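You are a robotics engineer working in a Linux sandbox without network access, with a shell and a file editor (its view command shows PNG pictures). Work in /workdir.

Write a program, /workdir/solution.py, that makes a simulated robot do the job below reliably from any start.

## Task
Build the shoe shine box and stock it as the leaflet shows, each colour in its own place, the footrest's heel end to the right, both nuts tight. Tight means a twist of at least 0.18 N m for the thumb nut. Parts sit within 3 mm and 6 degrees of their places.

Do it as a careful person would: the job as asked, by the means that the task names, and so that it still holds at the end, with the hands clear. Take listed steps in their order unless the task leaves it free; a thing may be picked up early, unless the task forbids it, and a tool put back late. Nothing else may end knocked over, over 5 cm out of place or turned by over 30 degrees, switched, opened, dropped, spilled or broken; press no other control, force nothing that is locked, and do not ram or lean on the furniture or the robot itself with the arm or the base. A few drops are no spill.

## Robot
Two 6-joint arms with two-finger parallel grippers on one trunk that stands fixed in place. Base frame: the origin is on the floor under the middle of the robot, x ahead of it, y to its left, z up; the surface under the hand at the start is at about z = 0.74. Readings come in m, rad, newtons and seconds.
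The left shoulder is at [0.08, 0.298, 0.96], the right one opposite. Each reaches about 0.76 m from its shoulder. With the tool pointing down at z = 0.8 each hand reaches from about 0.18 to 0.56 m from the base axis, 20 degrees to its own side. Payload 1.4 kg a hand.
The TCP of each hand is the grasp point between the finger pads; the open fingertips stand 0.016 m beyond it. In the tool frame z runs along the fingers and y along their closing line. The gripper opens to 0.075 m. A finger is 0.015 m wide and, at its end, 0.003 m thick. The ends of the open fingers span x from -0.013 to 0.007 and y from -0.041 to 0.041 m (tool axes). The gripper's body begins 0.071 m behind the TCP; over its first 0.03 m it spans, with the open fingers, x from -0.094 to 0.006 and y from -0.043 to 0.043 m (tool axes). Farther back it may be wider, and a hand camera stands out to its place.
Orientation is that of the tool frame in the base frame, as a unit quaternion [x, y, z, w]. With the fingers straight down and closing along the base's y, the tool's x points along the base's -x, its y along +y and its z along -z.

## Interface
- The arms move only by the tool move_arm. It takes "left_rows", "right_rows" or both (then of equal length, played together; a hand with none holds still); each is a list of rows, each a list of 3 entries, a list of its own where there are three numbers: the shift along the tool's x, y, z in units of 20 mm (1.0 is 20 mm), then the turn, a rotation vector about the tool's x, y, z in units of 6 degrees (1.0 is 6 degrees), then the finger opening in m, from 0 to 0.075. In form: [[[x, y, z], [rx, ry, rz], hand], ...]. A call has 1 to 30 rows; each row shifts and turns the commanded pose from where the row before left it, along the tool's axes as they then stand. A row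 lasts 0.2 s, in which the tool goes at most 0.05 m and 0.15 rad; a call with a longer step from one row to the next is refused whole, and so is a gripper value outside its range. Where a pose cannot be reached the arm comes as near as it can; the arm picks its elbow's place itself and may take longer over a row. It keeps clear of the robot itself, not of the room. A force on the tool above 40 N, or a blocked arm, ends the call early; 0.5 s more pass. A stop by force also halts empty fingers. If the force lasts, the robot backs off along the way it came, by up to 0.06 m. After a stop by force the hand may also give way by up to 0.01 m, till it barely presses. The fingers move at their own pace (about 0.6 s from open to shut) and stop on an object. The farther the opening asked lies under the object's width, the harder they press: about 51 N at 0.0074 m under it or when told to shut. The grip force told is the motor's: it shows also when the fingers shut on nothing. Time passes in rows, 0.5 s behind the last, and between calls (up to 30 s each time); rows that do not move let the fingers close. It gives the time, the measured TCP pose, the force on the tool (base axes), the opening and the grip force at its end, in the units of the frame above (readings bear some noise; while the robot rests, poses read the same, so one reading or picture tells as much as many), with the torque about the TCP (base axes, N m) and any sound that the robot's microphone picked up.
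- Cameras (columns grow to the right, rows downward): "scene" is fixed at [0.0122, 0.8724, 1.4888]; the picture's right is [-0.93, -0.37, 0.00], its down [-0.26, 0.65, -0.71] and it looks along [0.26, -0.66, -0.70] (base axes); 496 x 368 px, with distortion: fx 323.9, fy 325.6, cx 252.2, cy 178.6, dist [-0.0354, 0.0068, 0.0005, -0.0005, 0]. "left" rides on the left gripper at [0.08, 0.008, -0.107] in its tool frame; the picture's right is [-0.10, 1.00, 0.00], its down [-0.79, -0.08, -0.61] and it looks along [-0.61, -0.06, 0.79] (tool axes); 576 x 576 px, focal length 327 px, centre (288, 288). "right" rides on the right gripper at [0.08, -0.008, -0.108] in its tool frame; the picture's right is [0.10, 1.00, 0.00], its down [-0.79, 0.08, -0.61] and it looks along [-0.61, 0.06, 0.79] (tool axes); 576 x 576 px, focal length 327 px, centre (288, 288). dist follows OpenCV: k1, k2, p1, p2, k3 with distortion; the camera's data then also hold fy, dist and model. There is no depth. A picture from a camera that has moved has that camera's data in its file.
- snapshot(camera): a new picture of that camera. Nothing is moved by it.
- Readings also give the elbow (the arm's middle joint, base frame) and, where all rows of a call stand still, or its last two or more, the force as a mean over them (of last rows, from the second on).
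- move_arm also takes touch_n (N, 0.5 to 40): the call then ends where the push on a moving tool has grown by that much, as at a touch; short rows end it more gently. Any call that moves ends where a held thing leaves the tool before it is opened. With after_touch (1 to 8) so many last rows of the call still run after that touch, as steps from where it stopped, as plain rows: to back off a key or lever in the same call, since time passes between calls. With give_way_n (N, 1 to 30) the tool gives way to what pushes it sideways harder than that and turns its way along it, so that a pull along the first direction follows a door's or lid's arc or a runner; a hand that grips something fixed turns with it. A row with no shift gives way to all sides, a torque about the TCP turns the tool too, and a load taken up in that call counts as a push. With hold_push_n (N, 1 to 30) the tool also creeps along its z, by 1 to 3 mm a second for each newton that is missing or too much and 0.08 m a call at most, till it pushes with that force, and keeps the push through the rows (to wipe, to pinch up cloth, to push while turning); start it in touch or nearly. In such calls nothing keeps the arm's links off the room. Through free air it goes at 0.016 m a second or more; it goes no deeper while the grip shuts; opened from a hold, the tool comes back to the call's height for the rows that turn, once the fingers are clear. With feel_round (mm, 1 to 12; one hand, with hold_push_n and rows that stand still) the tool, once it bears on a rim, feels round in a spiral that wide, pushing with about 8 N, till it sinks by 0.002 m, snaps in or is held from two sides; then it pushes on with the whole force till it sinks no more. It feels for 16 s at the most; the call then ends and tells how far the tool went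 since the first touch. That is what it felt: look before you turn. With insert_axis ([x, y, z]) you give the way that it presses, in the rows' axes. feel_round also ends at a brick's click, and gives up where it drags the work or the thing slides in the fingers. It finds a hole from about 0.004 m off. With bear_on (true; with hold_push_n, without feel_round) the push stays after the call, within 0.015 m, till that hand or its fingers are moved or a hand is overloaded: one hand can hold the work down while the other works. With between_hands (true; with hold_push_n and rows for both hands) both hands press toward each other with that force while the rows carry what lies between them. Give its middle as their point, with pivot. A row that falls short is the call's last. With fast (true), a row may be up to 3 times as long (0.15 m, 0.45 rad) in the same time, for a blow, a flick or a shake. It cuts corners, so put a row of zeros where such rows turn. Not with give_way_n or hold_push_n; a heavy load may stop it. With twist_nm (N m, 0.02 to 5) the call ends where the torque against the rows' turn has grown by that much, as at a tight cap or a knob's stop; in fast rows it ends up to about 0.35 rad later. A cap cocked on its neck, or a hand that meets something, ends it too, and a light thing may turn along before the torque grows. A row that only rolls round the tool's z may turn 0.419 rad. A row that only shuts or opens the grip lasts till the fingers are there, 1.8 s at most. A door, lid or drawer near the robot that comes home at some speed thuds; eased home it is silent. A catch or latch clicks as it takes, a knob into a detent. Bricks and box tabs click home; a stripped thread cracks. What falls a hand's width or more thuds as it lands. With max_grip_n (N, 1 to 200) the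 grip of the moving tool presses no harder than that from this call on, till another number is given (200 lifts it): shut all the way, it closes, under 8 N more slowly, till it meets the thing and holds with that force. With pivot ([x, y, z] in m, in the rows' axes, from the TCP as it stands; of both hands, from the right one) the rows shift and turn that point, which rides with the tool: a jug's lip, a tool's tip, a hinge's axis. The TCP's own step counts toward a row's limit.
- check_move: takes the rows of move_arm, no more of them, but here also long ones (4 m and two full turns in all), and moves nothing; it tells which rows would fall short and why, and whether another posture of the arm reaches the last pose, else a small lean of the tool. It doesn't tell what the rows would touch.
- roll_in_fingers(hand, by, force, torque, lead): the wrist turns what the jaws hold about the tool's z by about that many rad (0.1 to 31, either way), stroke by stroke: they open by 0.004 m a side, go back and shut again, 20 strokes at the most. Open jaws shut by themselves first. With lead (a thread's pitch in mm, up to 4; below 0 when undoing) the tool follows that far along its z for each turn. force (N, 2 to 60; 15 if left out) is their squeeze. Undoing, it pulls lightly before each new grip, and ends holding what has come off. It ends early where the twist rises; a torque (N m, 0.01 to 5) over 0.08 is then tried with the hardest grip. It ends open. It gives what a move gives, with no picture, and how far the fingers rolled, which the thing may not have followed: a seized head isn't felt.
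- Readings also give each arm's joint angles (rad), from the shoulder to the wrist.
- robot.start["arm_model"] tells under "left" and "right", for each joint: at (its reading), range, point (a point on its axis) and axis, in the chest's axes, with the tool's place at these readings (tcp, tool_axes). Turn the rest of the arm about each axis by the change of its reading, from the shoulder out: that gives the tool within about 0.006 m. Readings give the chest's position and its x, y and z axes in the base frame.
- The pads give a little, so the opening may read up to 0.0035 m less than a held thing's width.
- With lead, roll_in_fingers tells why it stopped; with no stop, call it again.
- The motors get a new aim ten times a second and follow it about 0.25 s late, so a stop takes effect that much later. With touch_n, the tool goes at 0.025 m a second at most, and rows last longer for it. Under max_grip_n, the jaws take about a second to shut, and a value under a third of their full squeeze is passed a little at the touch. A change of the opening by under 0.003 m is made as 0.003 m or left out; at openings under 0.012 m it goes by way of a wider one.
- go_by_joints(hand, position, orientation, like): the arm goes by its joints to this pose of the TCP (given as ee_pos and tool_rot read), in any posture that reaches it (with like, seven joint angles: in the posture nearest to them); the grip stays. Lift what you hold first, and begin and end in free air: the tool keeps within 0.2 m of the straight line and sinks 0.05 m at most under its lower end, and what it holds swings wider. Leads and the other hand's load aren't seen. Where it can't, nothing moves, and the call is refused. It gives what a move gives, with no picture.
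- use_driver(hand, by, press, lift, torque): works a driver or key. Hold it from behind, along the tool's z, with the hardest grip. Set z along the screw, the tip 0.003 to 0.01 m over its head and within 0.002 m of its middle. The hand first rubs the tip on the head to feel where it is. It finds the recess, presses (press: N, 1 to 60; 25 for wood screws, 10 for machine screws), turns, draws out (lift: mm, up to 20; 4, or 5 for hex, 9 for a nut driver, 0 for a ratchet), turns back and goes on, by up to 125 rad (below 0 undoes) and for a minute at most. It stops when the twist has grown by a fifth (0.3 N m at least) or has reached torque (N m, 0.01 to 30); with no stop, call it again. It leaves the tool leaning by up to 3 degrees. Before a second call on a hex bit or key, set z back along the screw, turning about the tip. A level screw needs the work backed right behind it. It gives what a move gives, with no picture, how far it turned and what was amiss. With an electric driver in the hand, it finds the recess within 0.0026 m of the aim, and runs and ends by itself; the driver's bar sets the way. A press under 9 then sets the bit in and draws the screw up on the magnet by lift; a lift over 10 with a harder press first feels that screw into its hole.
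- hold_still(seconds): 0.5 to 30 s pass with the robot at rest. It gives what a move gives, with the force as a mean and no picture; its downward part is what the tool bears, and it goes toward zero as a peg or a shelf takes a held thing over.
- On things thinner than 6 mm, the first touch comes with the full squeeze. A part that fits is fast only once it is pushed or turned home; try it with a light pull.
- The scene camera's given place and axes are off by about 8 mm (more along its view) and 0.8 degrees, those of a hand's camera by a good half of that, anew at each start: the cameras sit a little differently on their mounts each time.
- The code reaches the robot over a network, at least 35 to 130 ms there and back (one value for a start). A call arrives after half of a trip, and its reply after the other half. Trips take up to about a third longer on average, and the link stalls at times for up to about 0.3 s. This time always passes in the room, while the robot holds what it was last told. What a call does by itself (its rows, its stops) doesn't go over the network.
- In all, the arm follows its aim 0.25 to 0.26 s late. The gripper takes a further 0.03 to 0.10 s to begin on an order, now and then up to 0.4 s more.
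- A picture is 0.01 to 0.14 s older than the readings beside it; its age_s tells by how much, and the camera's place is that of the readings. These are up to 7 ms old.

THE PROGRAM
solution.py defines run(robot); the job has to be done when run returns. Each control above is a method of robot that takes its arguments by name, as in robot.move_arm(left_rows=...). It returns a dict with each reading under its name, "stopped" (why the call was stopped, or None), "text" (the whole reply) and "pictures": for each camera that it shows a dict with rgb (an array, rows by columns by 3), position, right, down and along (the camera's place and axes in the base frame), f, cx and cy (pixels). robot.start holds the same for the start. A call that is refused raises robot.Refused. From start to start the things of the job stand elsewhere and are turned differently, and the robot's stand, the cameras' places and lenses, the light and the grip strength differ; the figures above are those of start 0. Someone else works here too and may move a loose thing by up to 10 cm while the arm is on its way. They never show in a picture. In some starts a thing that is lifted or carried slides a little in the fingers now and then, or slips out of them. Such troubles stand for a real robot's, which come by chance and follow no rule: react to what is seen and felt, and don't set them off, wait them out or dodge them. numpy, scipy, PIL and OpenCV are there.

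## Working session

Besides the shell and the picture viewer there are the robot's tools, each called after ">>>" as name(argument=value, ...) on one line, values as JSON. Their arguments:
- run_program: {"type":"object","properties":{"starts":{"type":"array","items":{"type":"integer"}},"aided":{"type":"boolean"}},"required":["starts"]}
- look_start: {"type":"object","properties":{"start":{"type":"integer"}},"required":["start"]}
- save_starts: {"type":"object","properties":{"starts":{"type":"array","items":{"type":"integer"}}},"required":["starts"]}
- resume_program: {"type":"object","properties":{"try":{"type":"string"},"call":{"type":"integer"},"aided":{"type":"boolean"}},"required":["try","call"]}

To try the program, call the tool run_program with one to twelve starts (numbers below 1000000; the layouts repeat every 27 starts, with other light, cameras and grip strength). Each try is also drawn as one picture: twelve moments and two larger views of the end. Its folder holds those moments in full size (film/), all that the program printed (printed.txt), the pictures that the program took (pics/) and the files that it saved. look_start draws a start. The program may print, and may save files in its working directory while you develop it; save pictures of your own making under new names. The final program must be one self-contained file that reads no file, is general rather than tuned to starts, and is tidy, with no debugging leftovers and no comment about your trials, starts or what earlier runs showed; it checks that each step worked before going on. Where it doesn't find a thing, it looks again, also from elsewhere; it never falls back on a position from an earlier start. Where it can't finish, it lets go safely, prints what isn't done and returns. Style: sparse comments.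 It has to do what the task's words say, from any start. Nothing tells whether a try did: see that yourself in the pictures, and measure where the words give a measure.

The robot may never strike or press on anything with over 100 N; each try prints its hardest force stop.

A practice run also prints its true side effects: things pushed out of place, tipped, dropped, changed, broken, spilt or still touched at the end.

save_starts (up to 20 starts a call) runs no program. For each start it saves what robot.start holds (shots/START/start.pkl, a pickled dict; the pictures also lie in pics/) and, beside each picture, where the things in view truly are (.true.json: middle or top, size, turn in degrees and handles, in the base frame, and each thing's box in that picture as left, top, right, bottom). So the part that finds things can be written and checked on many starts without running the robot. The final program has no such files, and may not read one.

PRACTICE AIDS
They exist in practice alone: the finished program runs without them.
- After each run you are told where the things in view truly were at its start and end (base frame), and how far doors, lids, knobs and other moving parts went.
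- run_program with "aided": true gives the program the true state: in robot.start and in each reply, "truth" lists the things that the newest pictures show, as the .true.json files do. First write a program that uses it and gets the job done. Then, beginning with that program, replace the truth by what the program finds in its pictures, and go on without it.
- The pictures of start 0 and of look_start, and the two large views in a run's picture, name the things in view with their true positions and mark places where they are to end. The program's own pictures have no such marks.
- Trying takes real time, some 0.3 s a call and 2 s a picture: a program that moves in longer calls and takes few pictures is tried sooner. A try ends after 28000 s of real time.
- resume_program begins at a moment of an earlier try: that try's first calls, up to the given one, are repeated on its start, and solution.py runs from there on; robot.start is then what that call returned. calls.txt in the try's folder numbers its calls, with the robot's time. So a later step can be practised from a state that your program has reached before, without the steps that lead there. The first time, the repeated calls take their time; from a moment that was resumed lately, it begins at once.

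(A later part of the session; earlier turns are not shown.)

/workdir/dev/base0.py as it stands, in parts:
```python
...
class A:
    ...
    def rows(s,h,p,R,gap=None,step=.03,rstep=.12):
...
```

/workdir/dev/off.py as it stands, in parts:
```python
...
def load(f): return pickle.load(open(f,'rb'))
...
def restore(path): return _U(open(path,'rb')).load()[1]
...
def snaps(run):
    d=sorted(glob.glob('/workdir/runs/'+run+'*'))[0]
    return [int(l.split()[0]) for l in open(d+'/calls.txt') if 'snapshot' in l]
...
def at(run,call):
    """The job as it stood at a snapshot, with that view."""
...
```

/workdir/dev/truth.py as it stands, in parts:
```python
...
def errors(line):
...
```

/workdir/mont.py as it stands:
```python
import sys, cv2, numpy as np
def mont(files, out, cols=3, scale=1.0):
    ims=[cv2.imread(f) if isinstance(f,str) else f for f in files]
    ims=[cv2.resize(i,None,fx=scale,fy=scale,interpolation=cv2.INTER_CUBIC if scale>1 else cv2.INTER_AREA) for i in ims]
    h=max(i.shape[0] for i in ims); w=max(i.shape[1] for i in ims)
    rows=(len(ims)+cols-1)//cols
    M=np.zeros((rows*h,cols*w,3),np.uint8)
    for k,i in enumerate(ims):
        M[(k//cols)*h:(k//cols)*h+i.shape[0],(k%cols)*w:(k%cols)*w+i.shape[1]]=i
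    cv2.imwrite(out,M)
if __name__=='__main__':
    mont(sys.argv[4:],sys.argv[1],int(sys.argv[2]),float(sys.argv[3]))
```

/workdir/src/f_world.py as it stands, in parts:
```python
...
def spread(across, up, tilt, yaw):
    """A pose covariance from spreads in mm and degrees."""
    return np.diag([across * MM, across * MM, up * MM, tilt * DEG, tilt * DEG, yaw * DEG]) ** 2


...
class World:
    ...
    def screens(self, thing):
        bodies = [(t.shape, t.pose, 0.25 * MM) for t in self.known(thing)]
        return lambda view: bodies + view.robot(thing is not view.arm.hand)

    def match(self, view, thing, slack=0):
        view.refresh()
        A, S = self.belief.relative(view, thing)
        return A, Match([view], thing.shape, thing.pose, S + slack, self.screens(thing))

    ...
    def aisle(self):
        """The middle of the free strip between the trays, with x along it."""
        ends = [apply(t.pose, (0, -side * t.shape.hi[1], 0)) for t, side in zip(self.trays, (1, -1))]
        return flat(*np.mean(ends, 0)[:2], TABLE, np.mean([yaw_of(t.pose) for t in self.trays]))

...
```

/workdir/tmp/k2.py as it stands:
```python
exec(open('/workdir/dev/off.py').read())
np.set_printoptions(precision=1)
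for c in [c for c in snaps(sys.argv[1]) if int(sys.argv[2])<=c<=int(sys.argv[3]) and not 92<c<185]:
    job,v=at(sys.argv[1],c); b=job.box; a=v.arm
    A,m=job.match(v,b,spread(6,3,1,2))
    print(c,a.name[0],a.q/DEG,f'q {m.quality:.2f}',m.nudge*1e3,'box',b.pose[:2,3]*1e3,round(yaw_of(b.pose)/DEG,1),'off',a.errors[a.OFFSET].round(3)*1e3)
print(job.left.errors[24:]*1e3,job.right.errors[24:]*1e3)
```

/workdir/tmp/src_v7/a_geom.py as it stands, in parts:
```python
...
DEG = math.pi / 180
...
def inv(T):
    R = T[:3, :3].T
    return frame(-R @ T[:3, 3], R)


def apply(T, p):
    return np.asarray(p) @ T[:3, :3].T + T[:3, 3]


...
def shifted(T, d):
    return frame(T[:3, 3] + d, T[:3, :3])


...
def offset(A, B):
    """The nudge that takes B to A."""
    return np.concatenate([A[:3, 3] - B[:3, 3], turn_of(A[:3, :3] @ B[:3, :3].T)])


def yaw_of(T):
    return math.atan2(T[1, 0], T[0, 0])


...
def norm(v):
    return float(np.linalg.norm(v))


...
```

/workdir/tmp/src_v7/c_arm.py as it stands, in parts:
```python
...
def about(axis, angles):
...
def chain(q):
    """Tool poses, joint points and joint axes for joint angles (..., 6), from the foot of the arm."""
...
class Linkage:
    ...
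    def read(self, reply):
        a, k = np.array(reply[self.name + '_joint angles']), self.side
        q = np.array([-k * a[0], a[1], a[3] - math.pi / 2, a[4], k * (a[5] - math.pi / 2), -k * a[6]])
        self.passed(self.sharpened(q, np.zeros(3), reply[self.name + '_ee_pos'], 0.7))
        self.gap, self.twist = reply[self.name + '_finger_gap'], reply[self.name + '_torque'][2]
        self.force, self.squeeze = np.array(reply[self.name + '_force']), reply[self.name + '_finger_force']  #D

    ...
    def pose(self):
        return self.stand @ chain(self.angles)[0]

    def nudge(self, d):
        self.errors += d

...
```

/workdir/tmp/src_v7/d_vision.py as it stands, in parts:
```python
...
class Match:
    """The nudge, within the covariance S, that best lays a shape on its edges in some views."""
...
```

```bash
cd /workdir; export OMP_NUM_THREADS=1 OPENBLAS_NUM_THREADS=1; sed -i 's/ and not 92<c<185//' tmp/k2.py; python3 tmp/k2.py 031_start94 50 148 | cut -c1-200; python3 tmp/k2.py 028_start67 100 135 | cut -c1-200; cat > tmp/k3.py <<'E'
exec(open('/workdir/dev/off.py').read())
np.set_printoptions(precision=0)
for f in sorted(glob.glob('/workdir/runs/0[23]*/box.pk')):
    job=restore(f); e=[a.errors[a.OFFSET]*1e3 for a in job.arms]
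    if np.abs(e).max()>70: print(f.split('/')[-2],*e,round(yaw_of(job.aisle)/DEG))
E
python3 tmp/k3.py
```

```text
51 l [-24.6  32.4   2.9  37.5   3.4 -25.8] q 0.92 [-0.1  0.9  0.8  2.1  3.   9.1] box [383.6  -4.1] -89.8 off [13.  0. 18. 77. 24. 40.]
53 l [22.9 22.4 28.  35.2 -1.4 11.4] q 0.00 [0. 0. 0. 0. 0. 0.] box [383.6  -3.5] -89.4 off [13.  0. 17. 78. 24. 40.]
57 l [23.5 23.5 27.6 35.2 -2.1 11.8] q 0.00 [0. 0. 0. 0. 0. 0.] box [384.4  -3.7] -89.3 off [14.  1.  7. 88. 24. 40.]
59 l [-45.6  57.1 -38.3  65.9  -2.2  42.2] q 0.88 [ 2.  -0.9  0.4  2.8 -6.  -2.4] box [384.4  -3.7] -89.3 off [14.  1.  7. 88. 24. 40.]
61 l [-45.5  59.  -36.3  61.7  -2.1  42.4] q 0.91 [ 0.2 -0.3  0.3 -0.4 -2.5  0.9] box [385.1  -4.3] -89.3 off [14.  1.  4. 90. 24. 39.]
63 r [ 64.   -9.3  29.9  50.6 -30.5  53.9] q 0.86 [ 1.8  3.7  2.1  6.  -8.9 -1.1] box [385.2  -4.4] -89.3 off [ 33.   6.  -2. -22. -13.  26.]
70 l [-45.7  61.2 -32.3  55.5  -1.7  42.4] q 0.89 [-0.4  0.6 -0.1  2.  -1.3  1.6] box [385.4  -3.6] -89.3 off [14. -0.  6. 89. 24. 39.]
73 l [-45.6  58.9 -36.   61.9  -1.7  42.5] q 0.87 [ 1.2 -0.7  0.  -0.6 -4.7  0.2] box [385.2  -3.5] -89.3 off [14. -0.  6. 89. 24. 40.]
75 l [-63.9  13.3   4.5  62.9  34.8 -86.2] q 0.96 [-1.5 -0.  -0.5 -3.3  3.1 -1.2] box [385.5  -3.8] -89.3 off [14. -1.  6. 90. 24. 39.]
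77 l [16.5 30.8 11.7 35.9 -8.2  4.2] q 0.00 [0. 0. 0. 0. 0. 0.] box [385.3  -3.2] -89.3 off [14. -1.  6. 89. 24. 39.]
81 l [16.5 30.8 12.2 36.  -7.3  4.2] q 0.00 [0. 0. 0. 0. 0. 0.] box [385.4  -3.4] -89.3 off [13. -1.  5. 90. 24. 39.]
83 l [-42.7  67.1 -59.   71.4   2.6 -44.7] q 0.93 [  8.9  -7.3   0.7  -1.5  -7.9 -18.6] box [385.4  -3.4] -89.3 off [13. -1.  5. 90. 24. 39.]
85 l [-43.5  68.2 -57.8  68.1   2.7 -44.2] q 0.93 [ 7.2  0.3 -0.2  4.2 -4.1  1. ] box [385.   -9.8] -90.4 off [13. -1.  5. 90. 24. 40.]
87 r [ -1.9  15.2   2.3  50.5  30.7 -53. ] q 0.91 [-6.8  6.8 -0.   0.1 -0.7 18.9] box [391.5 -10. ] -90.4 off [ 32.   5.   0. -25. -13.  26.]
104 l [-43.   70.2 -59.3  67.9   2.2 -43.3] q 0.93 [ 2.5  0.5 -0.5  4.5 -6.6  0.4] box [391.5 -10. ] -90.4 off [13. -1.  5. 89. 24. 40.]
106 l [-43.1  60.7 -47.   60.5   3.5 -44. ] q 0.93 [-3.6  3.2  0.4  3.3 -1.4  7.8] box [392.1 -10.3] -90.4 off [14. -1.  5. 89. 24. 40.]
108 l [-43.1  65.8 -52.1  64.2   3.3 -43.9] q 0.93 [ 2.9 -3.4  0.6  0.1 -4.9 -4.3] box [388.4  -5.8] -89.9 off [14. -1.  5. 89. 24. 40.]
110 r [ -2.   15.5   2.5  51.   30.7 -53.3] q 0.91 [-5.7  5.8 -0.1 -0.   0.1 13.4] box [390.6  -8.9] -90.2 off [ 32.   5.  -0. -25. -13.  26.]
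125 l [-43.2  68.8 -50.2  59.5   3.6 -44. ] q 0.91 [ 0.4  0.6 -0.1  1.8 -3.6  1.1] box [390.6  -8.9] -90.2 off [14. -1.  4. 89. 24. 40.]
128 l [-43.2  67.9 -57.1  67.2   3.7 -43.7] q 0.93 [ 2.3 -0.5 -1.   3.5 -3.4 -2.6] box [390.4  -8.7] -90.2 off [14. -1.  4. 90. 24. 40.]
130 l [-23.5  30.2 -17.   48.9 -30.6  48.2] q 0.88 [-8.8  6.5 -0.2 -1.1  3.3 21.6] box [392.5  -9.5] -90.3 off [14. -1.  4. 90. 23. 40.]
132 l [18.1 22.2 31.4 47.8 -6.2  6.3] q 0.92 [ -1.9  -1.8   2.2 -14.7   3.2  -8.9] box [384.5  -3.3] -89.3 off [14. -1.  4. 90. 23. 40.]
141 l [ 29.  -24.5  37.2  61.4  -6.2  21.4] q 0.92 [-0.5 -0.9  1.1 -2.7  0.3 -4.6] box [384.9  -3.6] -89.4 off [14. -1.  1. 91. 23. 40.]
143 l [  8.8 -22.   35.5  73.2  10.7 -99.6] q 0.00 [0. 0. 0. 0. 0. 0.] box [384.9  -3.5] -89.4 off [14. -1.  1. 91. 23. 40.]
146 l [ 7.2 -9.2 27.7 66.3 -1.5 87. ] q 0.94 [ 0.5  2.1  1.5 -1.2 -6.7  5.6] box [384.9  -3.5] -89.4 off [14. -1.  1. 91. 23. 40.]
148 l [ 60.9  -5.2  23.5  73.8 -24.6 106. ] q 0.87 [ 4.  -1.5 -0.4 -0.5 -2.1 -0.9] box [384.9  -3.5] -89.4 off [14. -1.  1. 90. 23. 40.]
[  4.8   0.1  -5.5   6.8 -12.2   0.    1.5  -1.2  -5.8  -6.6   0.8  -9.2] [ -4.9  -1.8  -1.5   3.3 -23.2   0.    3.2  -1.5  -0.8  -3.7   4.5   0.7]
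111 l [-42.8  66.  -44.5  57.6   2.8 -44.8] q 0.90 [-0.8 -0.7 -0.3  1.8 -2.1  2.2] box [384.   -0.1] -89.1 off [15. -2.  7. 87. 25. 41.]
114 l [-42.8  64.9 -49.7  64.5   2.8 -44.6] q 0.92 [ 0.8 -1.6 -0.2  1.3 -3.1 -3. ] box [383.7  -0.2] -89.0 off [15. -2.  8. 87. 25. 41.]
116 l [-22.6  16.3   1.9  43.9 -31.3  49.2] q 0.92 [-6.7  5.6 -0.5  3.1  3.6 13.6] box [384.1  -0.9] -89.1 off [15. -2.  8. 87. 25. 41.]
119 r [ 30.5  62.3 -42.7  73.9  -1.4  30.3] q 0.86 [-7.5  2.6 -0.  -1.3 11.1 11.8] box [384.  -1.] -89.1 off [ 31.   5.  -5. -19. -12.  23.]
123 r [ 30.4  55.7 -28.5  64.4   2.8  29.3] q 0.92 [-6.2  4.1  0.2  1.3  8.  11.4] box [384.  -1.] -89.1 off [ 30.   6.  -5. -19. -12.  23.]
125 r [ 29.8  57.6 -39.4  74.4   1.7  28.9] q 0.95 [-7.   3.5  0.2  1.1 10.2 10.1] box [384.  -1.] -89.1 off [ 30.   6.  -5. -19. -12.  23.]
130 r [ 7.   5.7 60.1 27.  30.5 96.2] q 0.92 [ 1.5  2.2  0.1  1.  -3.7  3.9] box [378.7   2.5] -88.6 off [ 30.   6.  -5. -19. -13.  23.]
135 r [ 7.   5.5 60.6 26.6 30.5 96. ] q 0.93 [ 0.2 -0.6 -0.5  0.8 -2.1 -3.5] box [379.8   4.6] -88.4 off [ 31.   6.  -4. -20. -13.  23.]
[  5.9   0.3  -5.    5.7 -12.6   0.   -1.9   0.5   3.   -8.6   1.9  -8.4] [ -4.6  -1.   -2.3   2.7 -22.2   0.   -3.   -3.7   1.2  -8.6  -0.2   0.4]
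020_start18 [  1.  -1. -21. -85.  -7. -13.] [-24.   2.   5.  66.  31.  35.] -3
027_start13 [ 8. -4. 12. 85. 24. 40.] [ 28.   1.  -3. -15. -13.  25.] 8
027_start22 [ 19.   2.   9.  17. -20.  87.] [ 13.   2.  -9. -22.  15.  -1.] 10
027_start8 [ 26.  -5.   9. 119.  10.   7.] [ 20.   8.  -9.  20.  14. -52.] -9
028_start62 [ 30.   3.   9. 122.  11.   3.] [ 26.   3.  -6.  21.  16. -55.] -8
028_start67 [15. -1. 11. 82. 26. 39.] [ 31.   5.  -5. -18. -13.  24.] 9
028_start76 [ 14.   6.   4.  18. -21.  89.] [  6.   5.  -6. -23.  15.  -1.] 10
029_start13 [14. -2. 14. 82. 24. 42.] [ 32.   7.  -8. -19. -13.  23.] 9
031_start103 [ 16.   5.   6.  17. -21.  88.] [  6.   9. -17. -14.  16.   1.] 10
031_start89 [ 20.   2.   2. 119.  10.   1.] [ 11.  -1.  -2.  19.  16. -52.] -9
031_start94 [13.  0. 17. 78. 24. 40.] [ 33.   6.  -2. -22. -13.  26.] 9
031_start99 [-20.   0. -16. -92.  -7. -13.] [-38.   6.   4.  63.  29.  33.] -4
```

```bash
cd /workdir; export OMP_NUM_THREADS=1 OPENBLAS_NUM_THREADS=1; cat > tmp/k4.py <<'E'
exec(open('/workdir/dev/off.py').read())
np.set_printoptions(precision=0,formatter={'float':lambda x:f'{x:5.0f}'})
run,c0,c1,ref=sys.argv[1],*map(int,sys.argv[2:5])
j0=at(run,ref)[0]; fixed=[t.pose for t in [j0.box]+j0.trays]; e0=j0.left.errors.copy(); e0[6:12]=0; rows=[]
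for c in [c for c in snaps(run) if c0<=c<=c1]:
    job,v=at(run,c); a=v.arm
    if a.name!='left': continue
    best=None
    for t,T in zip([job.box]+job.trays,fixed):
        A,m=job.match(v,t,spread(8,3,1,2))
        if m.quality>.72 and m.count>100 and best is None: best=T@inv(m.pose)@a.pose,t.name[:3],m.quality
    if best is None: continue
    a.errors=e0.copy()
    d=offset(best[0],a.pose); R=about(2,-a.q[0])
    raw=offset(best[0],a.foot@chain(a.q)[0]); T,p,ax=chain(a.q)
    rows.append((norm(p[3][:2]),f'{c:4d} {best[1]} r{norm(p[3][:2])*1e3:4.0f} q{a.q/DEG} res{np.r_[R@d[:3],R@d[3:]]*1e3} raw{np.r_[R@raw[:3],R@raw[3:]]*1e3} |{norm(raw[:3])*1e3:.0f}|'))
last=None
for r,s in sorted(rows):
    if last is None or r-last>0.0022: print(s); last=r
print(at(run,snaps(run)[-1])[0].box.pose[:2,3]*1e3)
E
python3 tmp/k4.py 031_start89 50 345 340; python3 tmp/k4.py 031_start94 50 148 77
```

```text
 259 box r 194 q[  -61   -17    37    31    17   -26] res[    0    -1    -0     0    -1    -4] raw[  -24    12   -20    14   125    23] |34|
 197 box r 227 q[  -77    -9    30    43    30   -56] res[   -1    -1    -1     3     2     1] raw[  -28    13   -16    18   131    25] |35|
 269 box r 230 q[   -8    -9    30    43   -31    55] res[    1    -1    -1    -1    -3    -1] raw[  -19     7   -15    11   117    25] |25|
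 211 box r 256 q[  -70    -3     6    66    19   -52] res[    0    -1    -1     0     1     1] raw[  -28    12   -13    16   129    24] |33|
 249 box r 286 q[  -63     3    17    41    30   -53] res[   -0     1    -0     2    -1     1] raw[  -26    15   -16    16   127    25] |34|
 345 box r 345 q[  -11    16     2    42   -30    52] res[    1     1     0    -0    -4     2] raw[  -19    12   -15    11   121    28] |27|
 309 box r 371 q[  -27    22    -5    31   -17    24] res[    1    -0     1    -1    -5    -1] raw[  -19    14   -20    12   122    27] |31|
 340 box r 382 q[  -43    36    13    20    11   -40] res[    0     0     1     1    -3    -1] raw[  -25    16   -10    15   124    22] |31|
 251 par r 441 q[   10    44   -10    50    -1    18] res[   -5     2     0    -1     5     2] raw[  -29     9    -2     5   129    23] |30|
 255 par r 446 q[   10    45   -12    51    -1    18] res[   -5     1     1     3     2    -2] raw[  -29     9    -2     7   126    20] |31|
 244 box r 455 q[  -43    51   -13    35   -12    48] res[   -3    -1     1    -1    -2     0] raw[  -28    16    -9    16   125    24] |34|
 232 box r 458 q[  -43    49   -17    42   -12    48] res[   -4    -0    -0     1     1     3] raw[  -30    17   -10    16   128    26] |36|
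  91 box r 461 q[  -44    51   -16    39   -10    47] res[   -4    -2     1    -0    -1    -2] raw[  -29    15    -9    17   127    22] |35|
  75 box r 463 q[  -44    48   -23    49    -9    46] res[   -5    -2     0     2     1     1] raw[  -30    16   -10    17   129    24] |35|
  50 box r 468 q[  -35    49   -27    45   -21    55] res[  -10    -3    -1    -1     9     2] raw[  -33    14   -16    13   138    27] |39|
 135 box r 472 q[  -45    54   -22    44    -7    46] res[   -5    -3     0    -1     0    -1] raw[  -31    14    -9    16   128    21] |36|
 137 box r 481 q[  -45    53   -32    57    -5    46] res[   -7    -4     0    -1     2     3] raw[  -33    13    -8    14   130    25] |37|
 152 box r 483 q[  -46    56   -27    48    -5    46] res[   -7    -5     0    -3     1    -0] raw[  -33    13    -8    14   129    22] |36|
 205 box r 486 q[  -46    55   -33    57    -1    46] res[   -7    -5    -0    -1     3    -0] raw[  -33    12    -7    13   131    22] |36|
 280 box r 489 q[  -24    57   -32    54   -14    66] res[  -13    -3    -0    -1     4     2] raw[  -37    12    -9    13   129    23] |40|
 159 box r 491 q[  -46    58   -34    57    -3    45] res[   -9    -6    -0    -4     3    -1] raw[  -34    12    -7    13   130    22] |37|
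 278 box r 494 q[  -25    59   -35    60    -0    67] res[  -14    -3    -0    -0     0     1] raw[  -38    11    -5    11   126    23] |40|
 220 box r 499 q[  -26    61   -37    58    -2  -116] res[  -14    -5    -1    -1     3    -0] raw[  -36    11   -13    12   129    20] |40|
 315 par r 503 q[    8    61   -43    45   -11    14] res[  -17     6    -2     8    10     3] raw[  -40    17   -16    15   138    29] |46|
 265 box r 505 q[  -46    62   -50    71    -1   -44] res[  -13    -9    -1     2     5     1] raw[  -37     8    -7    16   133    22] |39|
 223 box r 508 q[  -32    64   -45    55   -13    58] res[  -17    -6    -2    -0     7     1] raw[  -41    11   -13    15   135    26] |45|
[  382   -12]
 141 box r 163 q[   29   -24    37    61    -6    21] res[   -2    -0    -0     2    -1     7] raw[  -21     6    -6    33    81   -12] |23|
 146 box r 229 q[    7    -9    28    66    -1    87] res[    2    -3    -1     1     7    -3] raw[  -16     5    -4    33    93   -26] |17|
 148 box r 248 q[   61    -5    23    74   -25   106] res[   -2     4     1     2     1     3] raw[  -20     8    -3    18    70   -21] |22|
 132 par r 313 q[   18    22    31    48    -6     6] res[    1    -0    -1     5   -11     7] raw[  -15     8     4    20    68   -23] |17|
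  53 par r 323 q[   23    22    28    35    -1    11] res[    1    -1    -0     2     0    -1] raw[  -18     8    -0    29    87   -25] |19|
  57 par r 326 q[   24    24    28    35    -2    12] res[   -1    -1     0     8     0    -1] raw[  -18     7     1    32    85   -24] |20|
  75 box r 332 q[  -64    13     4    63    35   -86] res[    1     0     0     4     1     1] raw[  -24    13    -9    40   127   -14] |28|
  81 par r 375 q[   16    31    12    36    -7     4] res[   -1    -0    -0     9     0     1] raw[  -19    10    -3    41    85   -19] |22|
  51 box r 396 q[  -25    32     3    37     3   -26] res[    0     0    -1    -0    -4    -0] raw[  -21    15    -8    43    95   -18] |27|
 130 box r 405 q[  -24    30   -17    49   -31    48] res[    1    -0     0     1    -2    -4] raw[  -15    14   -14    52    79    -8] |25|
  59 box r 493 q[  -46    57   -38    66    -2    42] res[   -1     1    -0    -5     1     4] raw[  -22    18    -5    34   101   -20] |29|
  61 box r 495 q[  -45    59   -36    62    -2    42] res[   -1     1    -0    -1     1     0] raw[  -22    18    -5    38   102   -23] |29|
 106 box r 502 q[  -43    61   -47    60     4   -44] res[   -5     2    -0    -4    -1    11] raw[  -28    19   -12    39   106    -8] |36|
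 108 box r 513 q[  -43    66   -52    64     3   -44] res[   -8     1    -1    -4     4    15] raw[  -30    20   -10    39   108    -5] |38|
 128 box r 516 q[  -43    68   -57    67     4   -44] res[   -9     1     1    -5     1    18] raw[  -32    19    -9    35   106    -3] |38|
 104 box r 520 q[  -43    70   -59    68     2   -43] res[  -10     0     0    -8     2    18] raw[  -33    18    -9    34   106    -3] |38|
[  384    -3]
```

```bash
cd /workdir; export OMP_NUM_THREADS=1 OPENBLAS_NUM_THREADS=1; cat > tmp/k5.py <<'E'
exec(open('/workdir/dev/off.py').read())
np.set_printoptions(precision=1)
ims=[]
for run,c in (('031_start89',290),('031_start94',87),('031_start94',110),('031_start89',234)):
    job,v=at(run,c); p=job.left.held
    own=inv(job.box.pose)@p.pose
    b=job.match(v,job.box,spread(8,3,1,2))[1]
    best=max((Match([v],p.shape,shifted(p.pose,(dx,dy,0)),spread(4,2,1,1),job.screens(p)) for dx in(-.014,-.007,0,.007) for dy in(-.006,0,.006)),key=lambda m:m.quality)
    print(run,c,'own',own[:3,3]*1e3,'across',(inv(b.pose)@best.pose)[:3,3]*1e3,f'{b.quality:.2f} {best.quality:.2f}','box moved',b.nudge[:3]*1e3,'part moved',offset(best.pose,p.pose)[:3]*1e3)
E
python3 tmp/k5.py; awk -F'[][]' '($2>=750&&$2<=800)' runs/031_start89/log.txt | grep -E "track . *.* box|REFIT|seen" | cut -c1-120
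```

```text
031_start89 290 own [46.3 31.  47.8] across [47.6 30.4 48.9] 0.91 0.80 box moved [-12.7   2.5   0.4] part moved [-13.5   1.1   1.5]
031_start94 87 own [46.7 24.2 49.5] across [46.7 23.5 49.9] 0.91 0.77 box moved [-6.8  6.8 -0. ] part moved [-6.7  7.2  0.4]
031_start94 110 own [41.  26.9 43.3] across [41.9 26.8 43.9] 0.91 0.80 box moved [-5.7  5.8 -0.1] part moved [-5.2  5.2  0.5]
031_start89 234 own [-1.8 32.5 42.1] across [-2.4 32.8 43.1] 0.93 0.82 box moved [-3.1  2.9  0.7] part moved [-2.7  3.5  1.7]
[750] track right box q 0.90 n 397 s 2 [-0.2  0.3  0.3  0.9  0.4 -1.5]
[752] track right box q 0.87 n 399 s 13 [ 1.7  0.2  1.5  2.8 -2.9 -3.2]
[752] track right box q 0.88 n 404 s 1 [ 0.  -0.1  0.   0.3  0.2 -0.4]
[752] track left box q 0.86 n 393 s 4 [-0.8  0.4 -0.4  0.5  2.4  1.9]
[752] track right box q 0.90 n 396 s 2 [-0.2  0.4  0.2  0.9  0.4 -1. ]
[752] track left box q 0.86 n 355 s 10 [-0.   1.1 -0.6  1.2  1.5  4.3]
[752] track right box q 0.87 n 397 s 10 [ 1.5  0.1  1.3  2.5 -2.6 -3. ]
[762] track left box q 0.69 n 104 s 1 [-0.1 -0.7  0.  -1.4 -0.3 -0.2]
[764] track left box q 0.75 n 99 s 31 [ 9.7 -4.2  0.9 -2.8 -2.4 -0.6]
[780] track left box q 0.79 n 109 s 10 [ 6.8 -0.1  1.4 -1.1 -4.2 -4.6]
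[780] seen [ 2.4 -6.8 28.8 -3.1 -1.9  0.9]
[782] track left box q 0.82 n 102 s 9 [-5.7  0.3  0.4 -0.7 -0.9 -2. ]
[784] track left box q 0.75 n 107 s 7 [ 3.6 -0.9  0.7 -1.7 -1.7 -2.2]
[786] track right box q 0.47 n 294 s 11 [-0.7  1.7  1.2  2.2 -0.3  2.1]
[786] REFIT upright q 0.42 -> 0.79 [-17.    2.1   1.3  22.9  29.5 -10.4]
[795] track left box q 0.85 n 100 s 2 [-0.4 -0.   0.9 -1.  -1.6  1. ]
[795] REFIT upright q 0.38 -> 0.78 [ 15.2  -2.1  -2.3 -23.9  -4.   12.4]
[797] track right box q 0.43 n 320 s 9 [-0.9  1.5  1.   2.   0.5  1.4]
[798] seen [  4.9  15.8  27.    3.2 -32.2   6. ]
[800] track left box q 0.85 n 94 s 17 [-8.4  1.7 -0.   0.3  0.2  0.3]
```

```bash
cd /workdir; export OMP_NUM_THREADS=1 OPENBLAS_NUM_THREADS=1; ls shots/8/pics | head; cat > tmp/k6.py <<'E'
exec(open('/workdir/dev/off.py').read())
np.set_printoptions(precision=0)
for d in sorted(glob.glob('/workdir/runs/03*')):
    run=d.split('/')[-1]; L=int(run.split('start')[1])%27
    job=restore(d+'/box.pk'); tr=json.load(open(glob.glob(f'/workdir/shots/{L}/pics/*scene*.true.json')[0]))
    tr=tr['things'] if isinstance(tr,dict) and 'things' in tr else tr
    out=[]
    for kind,key in (('footrest','footrest'),('flask','flask'),('jar','jar')):
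        ps=[apply(p.pose,p.shape.middle)[:2] for p in job.parts if p.kind==kind]
        ts=[np.array(t.get('middle') or t.get('top'))[:2] for t in tr if key in t['name']]
        if ts: out.append(min((p-ts[0] for p in ps),key=norm)*1e3)
    st=load(f'/workdir/shots/{L}/start.pkl')
    print(L,run,*out,'aisle',round(yaw_of(job.aisle)/DEG),job.aisle[:2,3]*1e3,'j4',round(job.left.errors[3]*1e3),round(job.right.errors[3]*1e3),st['chest position'])
E
python3 tmp/k6.py 2>&1 | sort -n | cut -c1-160
```

```text
000_left.json
000_left.png
000_left.true.json
000_right.json
000_right.png
000_right.true.json
000_scene.json
000_scene.png
000_scene.true.json
        ~~~~~~~~~~~~~~~~~~~~~~~~~~~~~~~~~~~~~~~~~^^^^
    ts=[np.array(t.get('middle') or t.get('top'))[:2] for t in tr if key in t['name']]
  File "/workdir/tmp/k6.py", line 10, in <module>
IndexError: too many indices for array: array is 0-dimensional, but 1 were indexed
Traceback (most recent call last):
```

```bash
cd /workdir; export OMP_NUM_THREADS=1 OPENBLAS_NUM_THREADS=1; head -c 400 shots/8/pics/000_scene.true.json | tr -d ' \n'; echo; sed -i "s/np.array(t.get('middle') or t.get('top'))/np.array(next(v for v in t.values() if isinstance(v,list) and len(v)==3))/" tmp/k6.py; python3 tmp/k6.py 2>&1 | sort -n | cut -c1-160
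```

```text
{"time_s":0.0,"things":[{"name":"shinebox","centre":[0.481,0.002,0.76],"size":[0.332,0.194,0.04],"yaw":-8.0,"tilt":0,"foot_top_z":[0.74,0.78],"box":[192,96,282,206]},{"name":"longdivider","centre":[0.584,0.408,0.761],"size":[0.269,0.005,0.031],"yaw":172.0,"tilt":0,"foot_top_z":[0.746,0.777],"box":[97,55,133,137]},{"name":"shortdivider","centre":
                           ~^^^^^^^^
        ~~~~~^^^^^^^^^^^^^^^^^^^^^^^
    ps=[apply(p.pose,p.shape.middle)[:2] for p in job.parts if p.kind==kind]
    return np.asarray(p) @ T[:3, :3].T + T[:3, 3]
  File "/workdir/src/a_geom.py", line 61, in apply
  File "/workdir/tmp/k6.py", line 9, in <module>
0 030_start81 [-9.  3.] [-4.  2.] aisle 14 [345. 213.] j4 48 14 [0.0, -0.0001, 0.96]
Traceback (most recent call last):
TypeError: 'NoneType' object is not subscriptable
5 030_start86 [10. -4.] [ 2. -5.] aisle 8 [452. -13.] j4 -49 7 [-0.0001, -0.0, 0.9598]
7 030_start88 [-1.  4.] [8. 0.] aisle -6 [461.  11.] j4 37 -42 [-0.0001, 0.0002, 0.96]
20 030_start101 [-1.  6.] [8. 6.] aisle 12 [535. 105.] j4 2 -39 [-0.0, 0.0001, 0.9601]
21 030_start102 [11. -8.] [ 2. -7.] aisle -13 [464. -39.] j4 -52 -2 [0.0001, -0.0, 0.9599]
23 030_start104 [-2. -2.] [-5. -2.] aisle -13 [ 442. -118.] j4 11 31 [0.0001, 0.0002, 0.96]
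24 030_start105 [-12.   3.] [-5.  1.] aisle 12 [435. 121.] j4 55 10 [0.0, -0.0001, 0.9599]
```

```bash
cd /workdir; export OMP_NUM_THREADS=1 OPENBLAS_NUM_THREADS=1; sed -i "s/if p.kind==kind\]/if p.kind==kind and p.local is not None]/; s/if ts: out/if ts and ps: out/" tmp/k6.py; python3 tmp/k6.py 2>&1 | sort -n | cut -c1-100
```

```text
0 030_start81 [-9.  3.] [-4.  2.] aisle 14 [345. 213.] j4 48 14 [0.0, -0.0001, 0.96]
1 031_start82 [7. 6.] [14.  4.] aisle -3 [458.  66.] j4 -42 -30 [-0.0002, 0.0001, 0.96]
2 031_start83 [-6.  7.] [1. 4.] aisle 1 [532.  86.] j4 47 -33 [-0.0001, -0.0001, 0.9599]
3 031_start84 [-5.  5.] [-0.  2.] aisle -5 [467. -65.] j4 31 11 [-0.0, 0.0001, 0.96]
5 030_start86 [10. -4.] [ 2. -5.] aisle 8 [452. -13.] j4 -49 7 [-0.0001, -0.0, 0.9598]
6 031_start87 [5. 4.] [11.  4.] aisle 14 [437.   6.] j4 -8 -42 [0.0, -0.0, 0.9598]
7 030_start88 [-1.  4.] [8. 0.] aisle -6 [461.  11.] j4 37 -42 [-0.0001, 0.0002, 0.96]
8 031_start89 [-18.   9.] [-8.  5.] aisle -9 [491. -12.] j4 119 19 [-0.0002, -0.0001, 0.96]
9 030_start90 [-6. -2.] [-7. -3.] aisle 15 [479.  38.] j4 37 16 [0.0001, 0.0001, 0.9601]
11 030_start92 [ 1. -3.] [-3. -3.] aisle 15 [432. 187.] j4 6 21 [-0.0001, -0.0, 0.9601]
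12 030_start93 [ 5. -6.] [-4. -4.] aisle -14 [ 419. -123.] j4 -25 16 [0.0001, 0.0001, 0.9599]
13 031_start94 [-15.   8.] [3. 8.] aisle 9 [381.  -1.] j4 78 -22 [0.0002, -0.0, 0.96]
14 030_start95 [ 4. -1.] [ 3. -2.] aisle 0 [548. -42.] j4 -16 0 [0.0001, 0.0001, 0.9599]
16 031_start97 [-13.   9.] [-3.  6.] aisle 0 [458.  37.] j4 57 26 [-0.0, 0.0, 0.9601]
17 030_start98 [-7.  7.] [4. 7.] aisle 12 [452.  68.] j4 37 -14 [-0.0001, -0.0, 0.9598]
18 031_start99 [13. -5.] [-7. -4.] aisle -4 [428. -37.] j4 -92 63 [-0.0001, -0.0002, 0.9601]
19 031_start100 [-14.   6.] [-8.  2.] aisle -5 [411. -73.] j4 59 61 [-0.0, -0.0001, 0.9602]
20 030_start101 [-1.  6.] [8. 6.] aisle 12 [535. 105.] j4 2 -39 [-0.0, 0.0001, 0.9601]
21 030_start102 [11. -8.] [ 2. -7.] aisle -13 [464. -39.] j4 -52 -2 [0.0001, -0.0, 0.9599]
22 031_start103 [-1.  5.] [6. 4.] aisle 10 [400.   9.] j4 17 -14 [-0.0002, -0.0, 0.9598]
23 030_start104 [-2. -2.] [-5. -2.] aisle -13 [ 442. -118.] j4 11 31 [0.0001, 0.0002, 0.96]
24 030_start105 [-12.   3.] [-5.  1.] aisle 12 [435. 121.] j4 55 10 [0.0, -0.0001, 0.9599]
25 031_start106 [-3. -2.] [-4. -3.] aisle -16 [ 475. -148.] j4 21 4 [0.0001, -0.0, 0.9602]
26 031_start107 [-3. 10.] [11.  5.] aisle -4 [ 499. -111.] j4 54 -42 [-0.0, 0.0001, 0.9601]
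```

```bash
cd /workdir; awk -F'[][]' '($2>=432&&$2<=492)' runs/031_start89/log.txt | grep -E "carton|grasp|gripped" | grep -v "find " | cut -c1-120; grep -n "class Match" -A62 src/d_vision.py | cut -c1-170
```

```text
[432] track right blue carton q 0.83 n 77 s 3 [  0.4  -2.3   1.8 -18.   15.2   3.6]
[434] glide ["right", "carton", 0.475, [504.6, 1241.4, -877.8, 563.8, 809.8, -700.0], [481.8, 135.7, 60.4, -79.8, 1523.2
[435] track right blue carton q 0.79 n 77 s 0 [-0.1  0.7 -0.1 -1.6  0.2 -0.5]
[436] glide ["right", "carton", 0.57, [503.7, 1277.8, -822.4, 453.4, 811.7, -698.1], [-1.1, 45.4, 55.7, -109.2, 2.5, 0.6
[440] track right blue carton q 0.91 n 120 s 0 [-0.4 -0.  -0.3 -1.8  4.3 -0.1]
[440] PLAN blue carton 2.0 left [ 0.  0. 50.] 48.0 0.0 (-5, 0) False False
[443] track left blue carton q 0.88 n 176 s 15 [22.  -4.6  1.3 -3.7 -4.4 -5.5]
[444] at grasp blue carton [ 18.4  -0.   20.8  -6.2 -94.2   1.6]
[444] gripped 64.1 0.9 [ 18.4  -0.   20.8  -6.2 -94.2   1.6]
[447] TROUBLE fitting the blue carton the blue carton was missed
[457] PLAN blue carton 2.1 left [27.5 20.7 32. ] 64.0 90.0 (0, 0) [ 412.5 -113.6  888.1] True
[459] track left blue carton q 0.86 n 92 s 8 [17.3 -2.5  0.8 15.9 -8.8 -1.2]
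[460] at grasp blue carton [ 10.9  -1.5  13.3 -14.3 -51.5   3.6]
[460] gripped 75.1 0.0 [ 10.9  -1.5  13.3 -14.3 -51.5   3.6]
[463] TROUBLE fitting the blue carton the blue carton was missed
[473] PLAN blue carton 2.1 left [27.5 20.7 32. ] 64.0 90.0 (0, 0) [396.8  56.6 909. ] True
[476] track left blue carton q 0.71 n 145 s 16 [ 22.   -1.8   1.1 123.8  10.4  -6. ]
[477] at grasp blue carton [-14.4   2.2  19.1 -18.1 -18.7  -1. ]
[477] gripped 74.8 0.0 [-14.4   2.2  19.1 -18.1 -18.7  -1. ]
[480] TROUBLE fitting the blue carton the blue carton was missed
[490] PLAN blue carton 2.0 right [-37.1  15.1  32. ] 64.0 90.0 (5, 0) [ 306.6 -142.2  942.3] True
224:class Match:
225-    """The nudge, within the covariance S, that best lays a shape on its edges in some views."""
226-
227-    def __init__(self, views, shape, pose, S, others):
228-        self.views, self.shape, self.start, self.S, self.others = views, shape, pose, S, others
229-        self.quality = self.count = self.surprise = 0.0
230-        self.nudge = np.zeros(6)
231-        best = None
232-        for guess in self._guesses():
233-            trial = self._settle(guess)
234-            if trial and (best is None or trial[0] > best[0]):
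235-                best = trial
236-        if best:
237-            _, self.quality, self.count, self.surprise, self.nudge, self.H, self.g = best
238-        self.pose, self.enough = nudged(pose, self.nudge), self.count >= min(25, 0.15 * shape.edges[:, 13].sum())
239-
240-    def _outlines(self, d):
241-        pose = nudged(self.start, d)
242-        found = (Outline(v, self.shape, pose, self.others(v)) for v in self.views)
243-        return [o for o in found if o.count > 3]
244-
245-    def _guesses(self):
246-        outlines = self._outlines(np.zeros(6))
247-        if not outlines:
248-            return []
249-        counts = np.array([o.count for o in outlines])
250-        counts /= counts.sum()
251-        metric = sum(o.metric() * c for o, c in zip(outlines, counts))
252-        values, vectors = np.linalg.eigh(self.S)
253-        root = vectors * np.sqrt(np.maximum(values, 0))
254-        gains, axes = np.linalg.eigh(root.T @ metric @ root)
255-        root, gains = root @ axes, np.sqrt(np.maximum(gains, 1e-9))
256-        if gains[-1] < 0.6:
257-            return [np.zeros(6)]
258-        rng = np.random.default_rng(0)
259-        radius = gains[-1]
260-        u = rng.normal(size=(int(np.clip(250 * radius, 300, 2500)), 6)) * np.minimum(1.4, 0.4 + 2.5 * gains / radius)
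261-        while True:
262-            radius *= 0.45
263-            d = u @ root.T
264-            merit = sum(o.score(d, max(0.9, 0.55 * radius)) * c for o, c in zip(outlines, counts)) - 0.003 * (u * u).sum(1)
265-            u = u[np.argsort(-merit)]
266-            kept = []
267-            for row in u[:400]:
268-                if len(kept) < 24 and (not kept or (((row - kept) * gains) ** 2).sum(1).min() > max(0.7, 0.5 * radius) ** 2):
269-                    kept.append(row)
270-            if radius < 0.6:
271-                break
272-            u = np.repeat(kept, 40, 0)
273-            u += rng.normal(size=u.shape) * np.minimum(0.6, 0.7 * radius / gains) * (np.arange(len(u)) % 40 > 0)[:, None]
274-        chosen = kept[:1]
275-        for row in kept:
276-            if len(chosen) < 3 and (((row - chosen) * gains) ** 2).sum(1).min() > 2.0 ** 2:
277-                chosen.append(row)
278-        return np.array(chosen) @ root.T
279-
280-    def _settle(self, d):
281-        for reach in (3.5, 2.5, 2, 2):
282-            outlines = self._outlines(d)
283-            if not outlines:
284-                return None
285-            H, g, met = (sum(x) for x in zip(*(o.equations(reach) for o in outlines)))
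286-            g = g + H @ d
```

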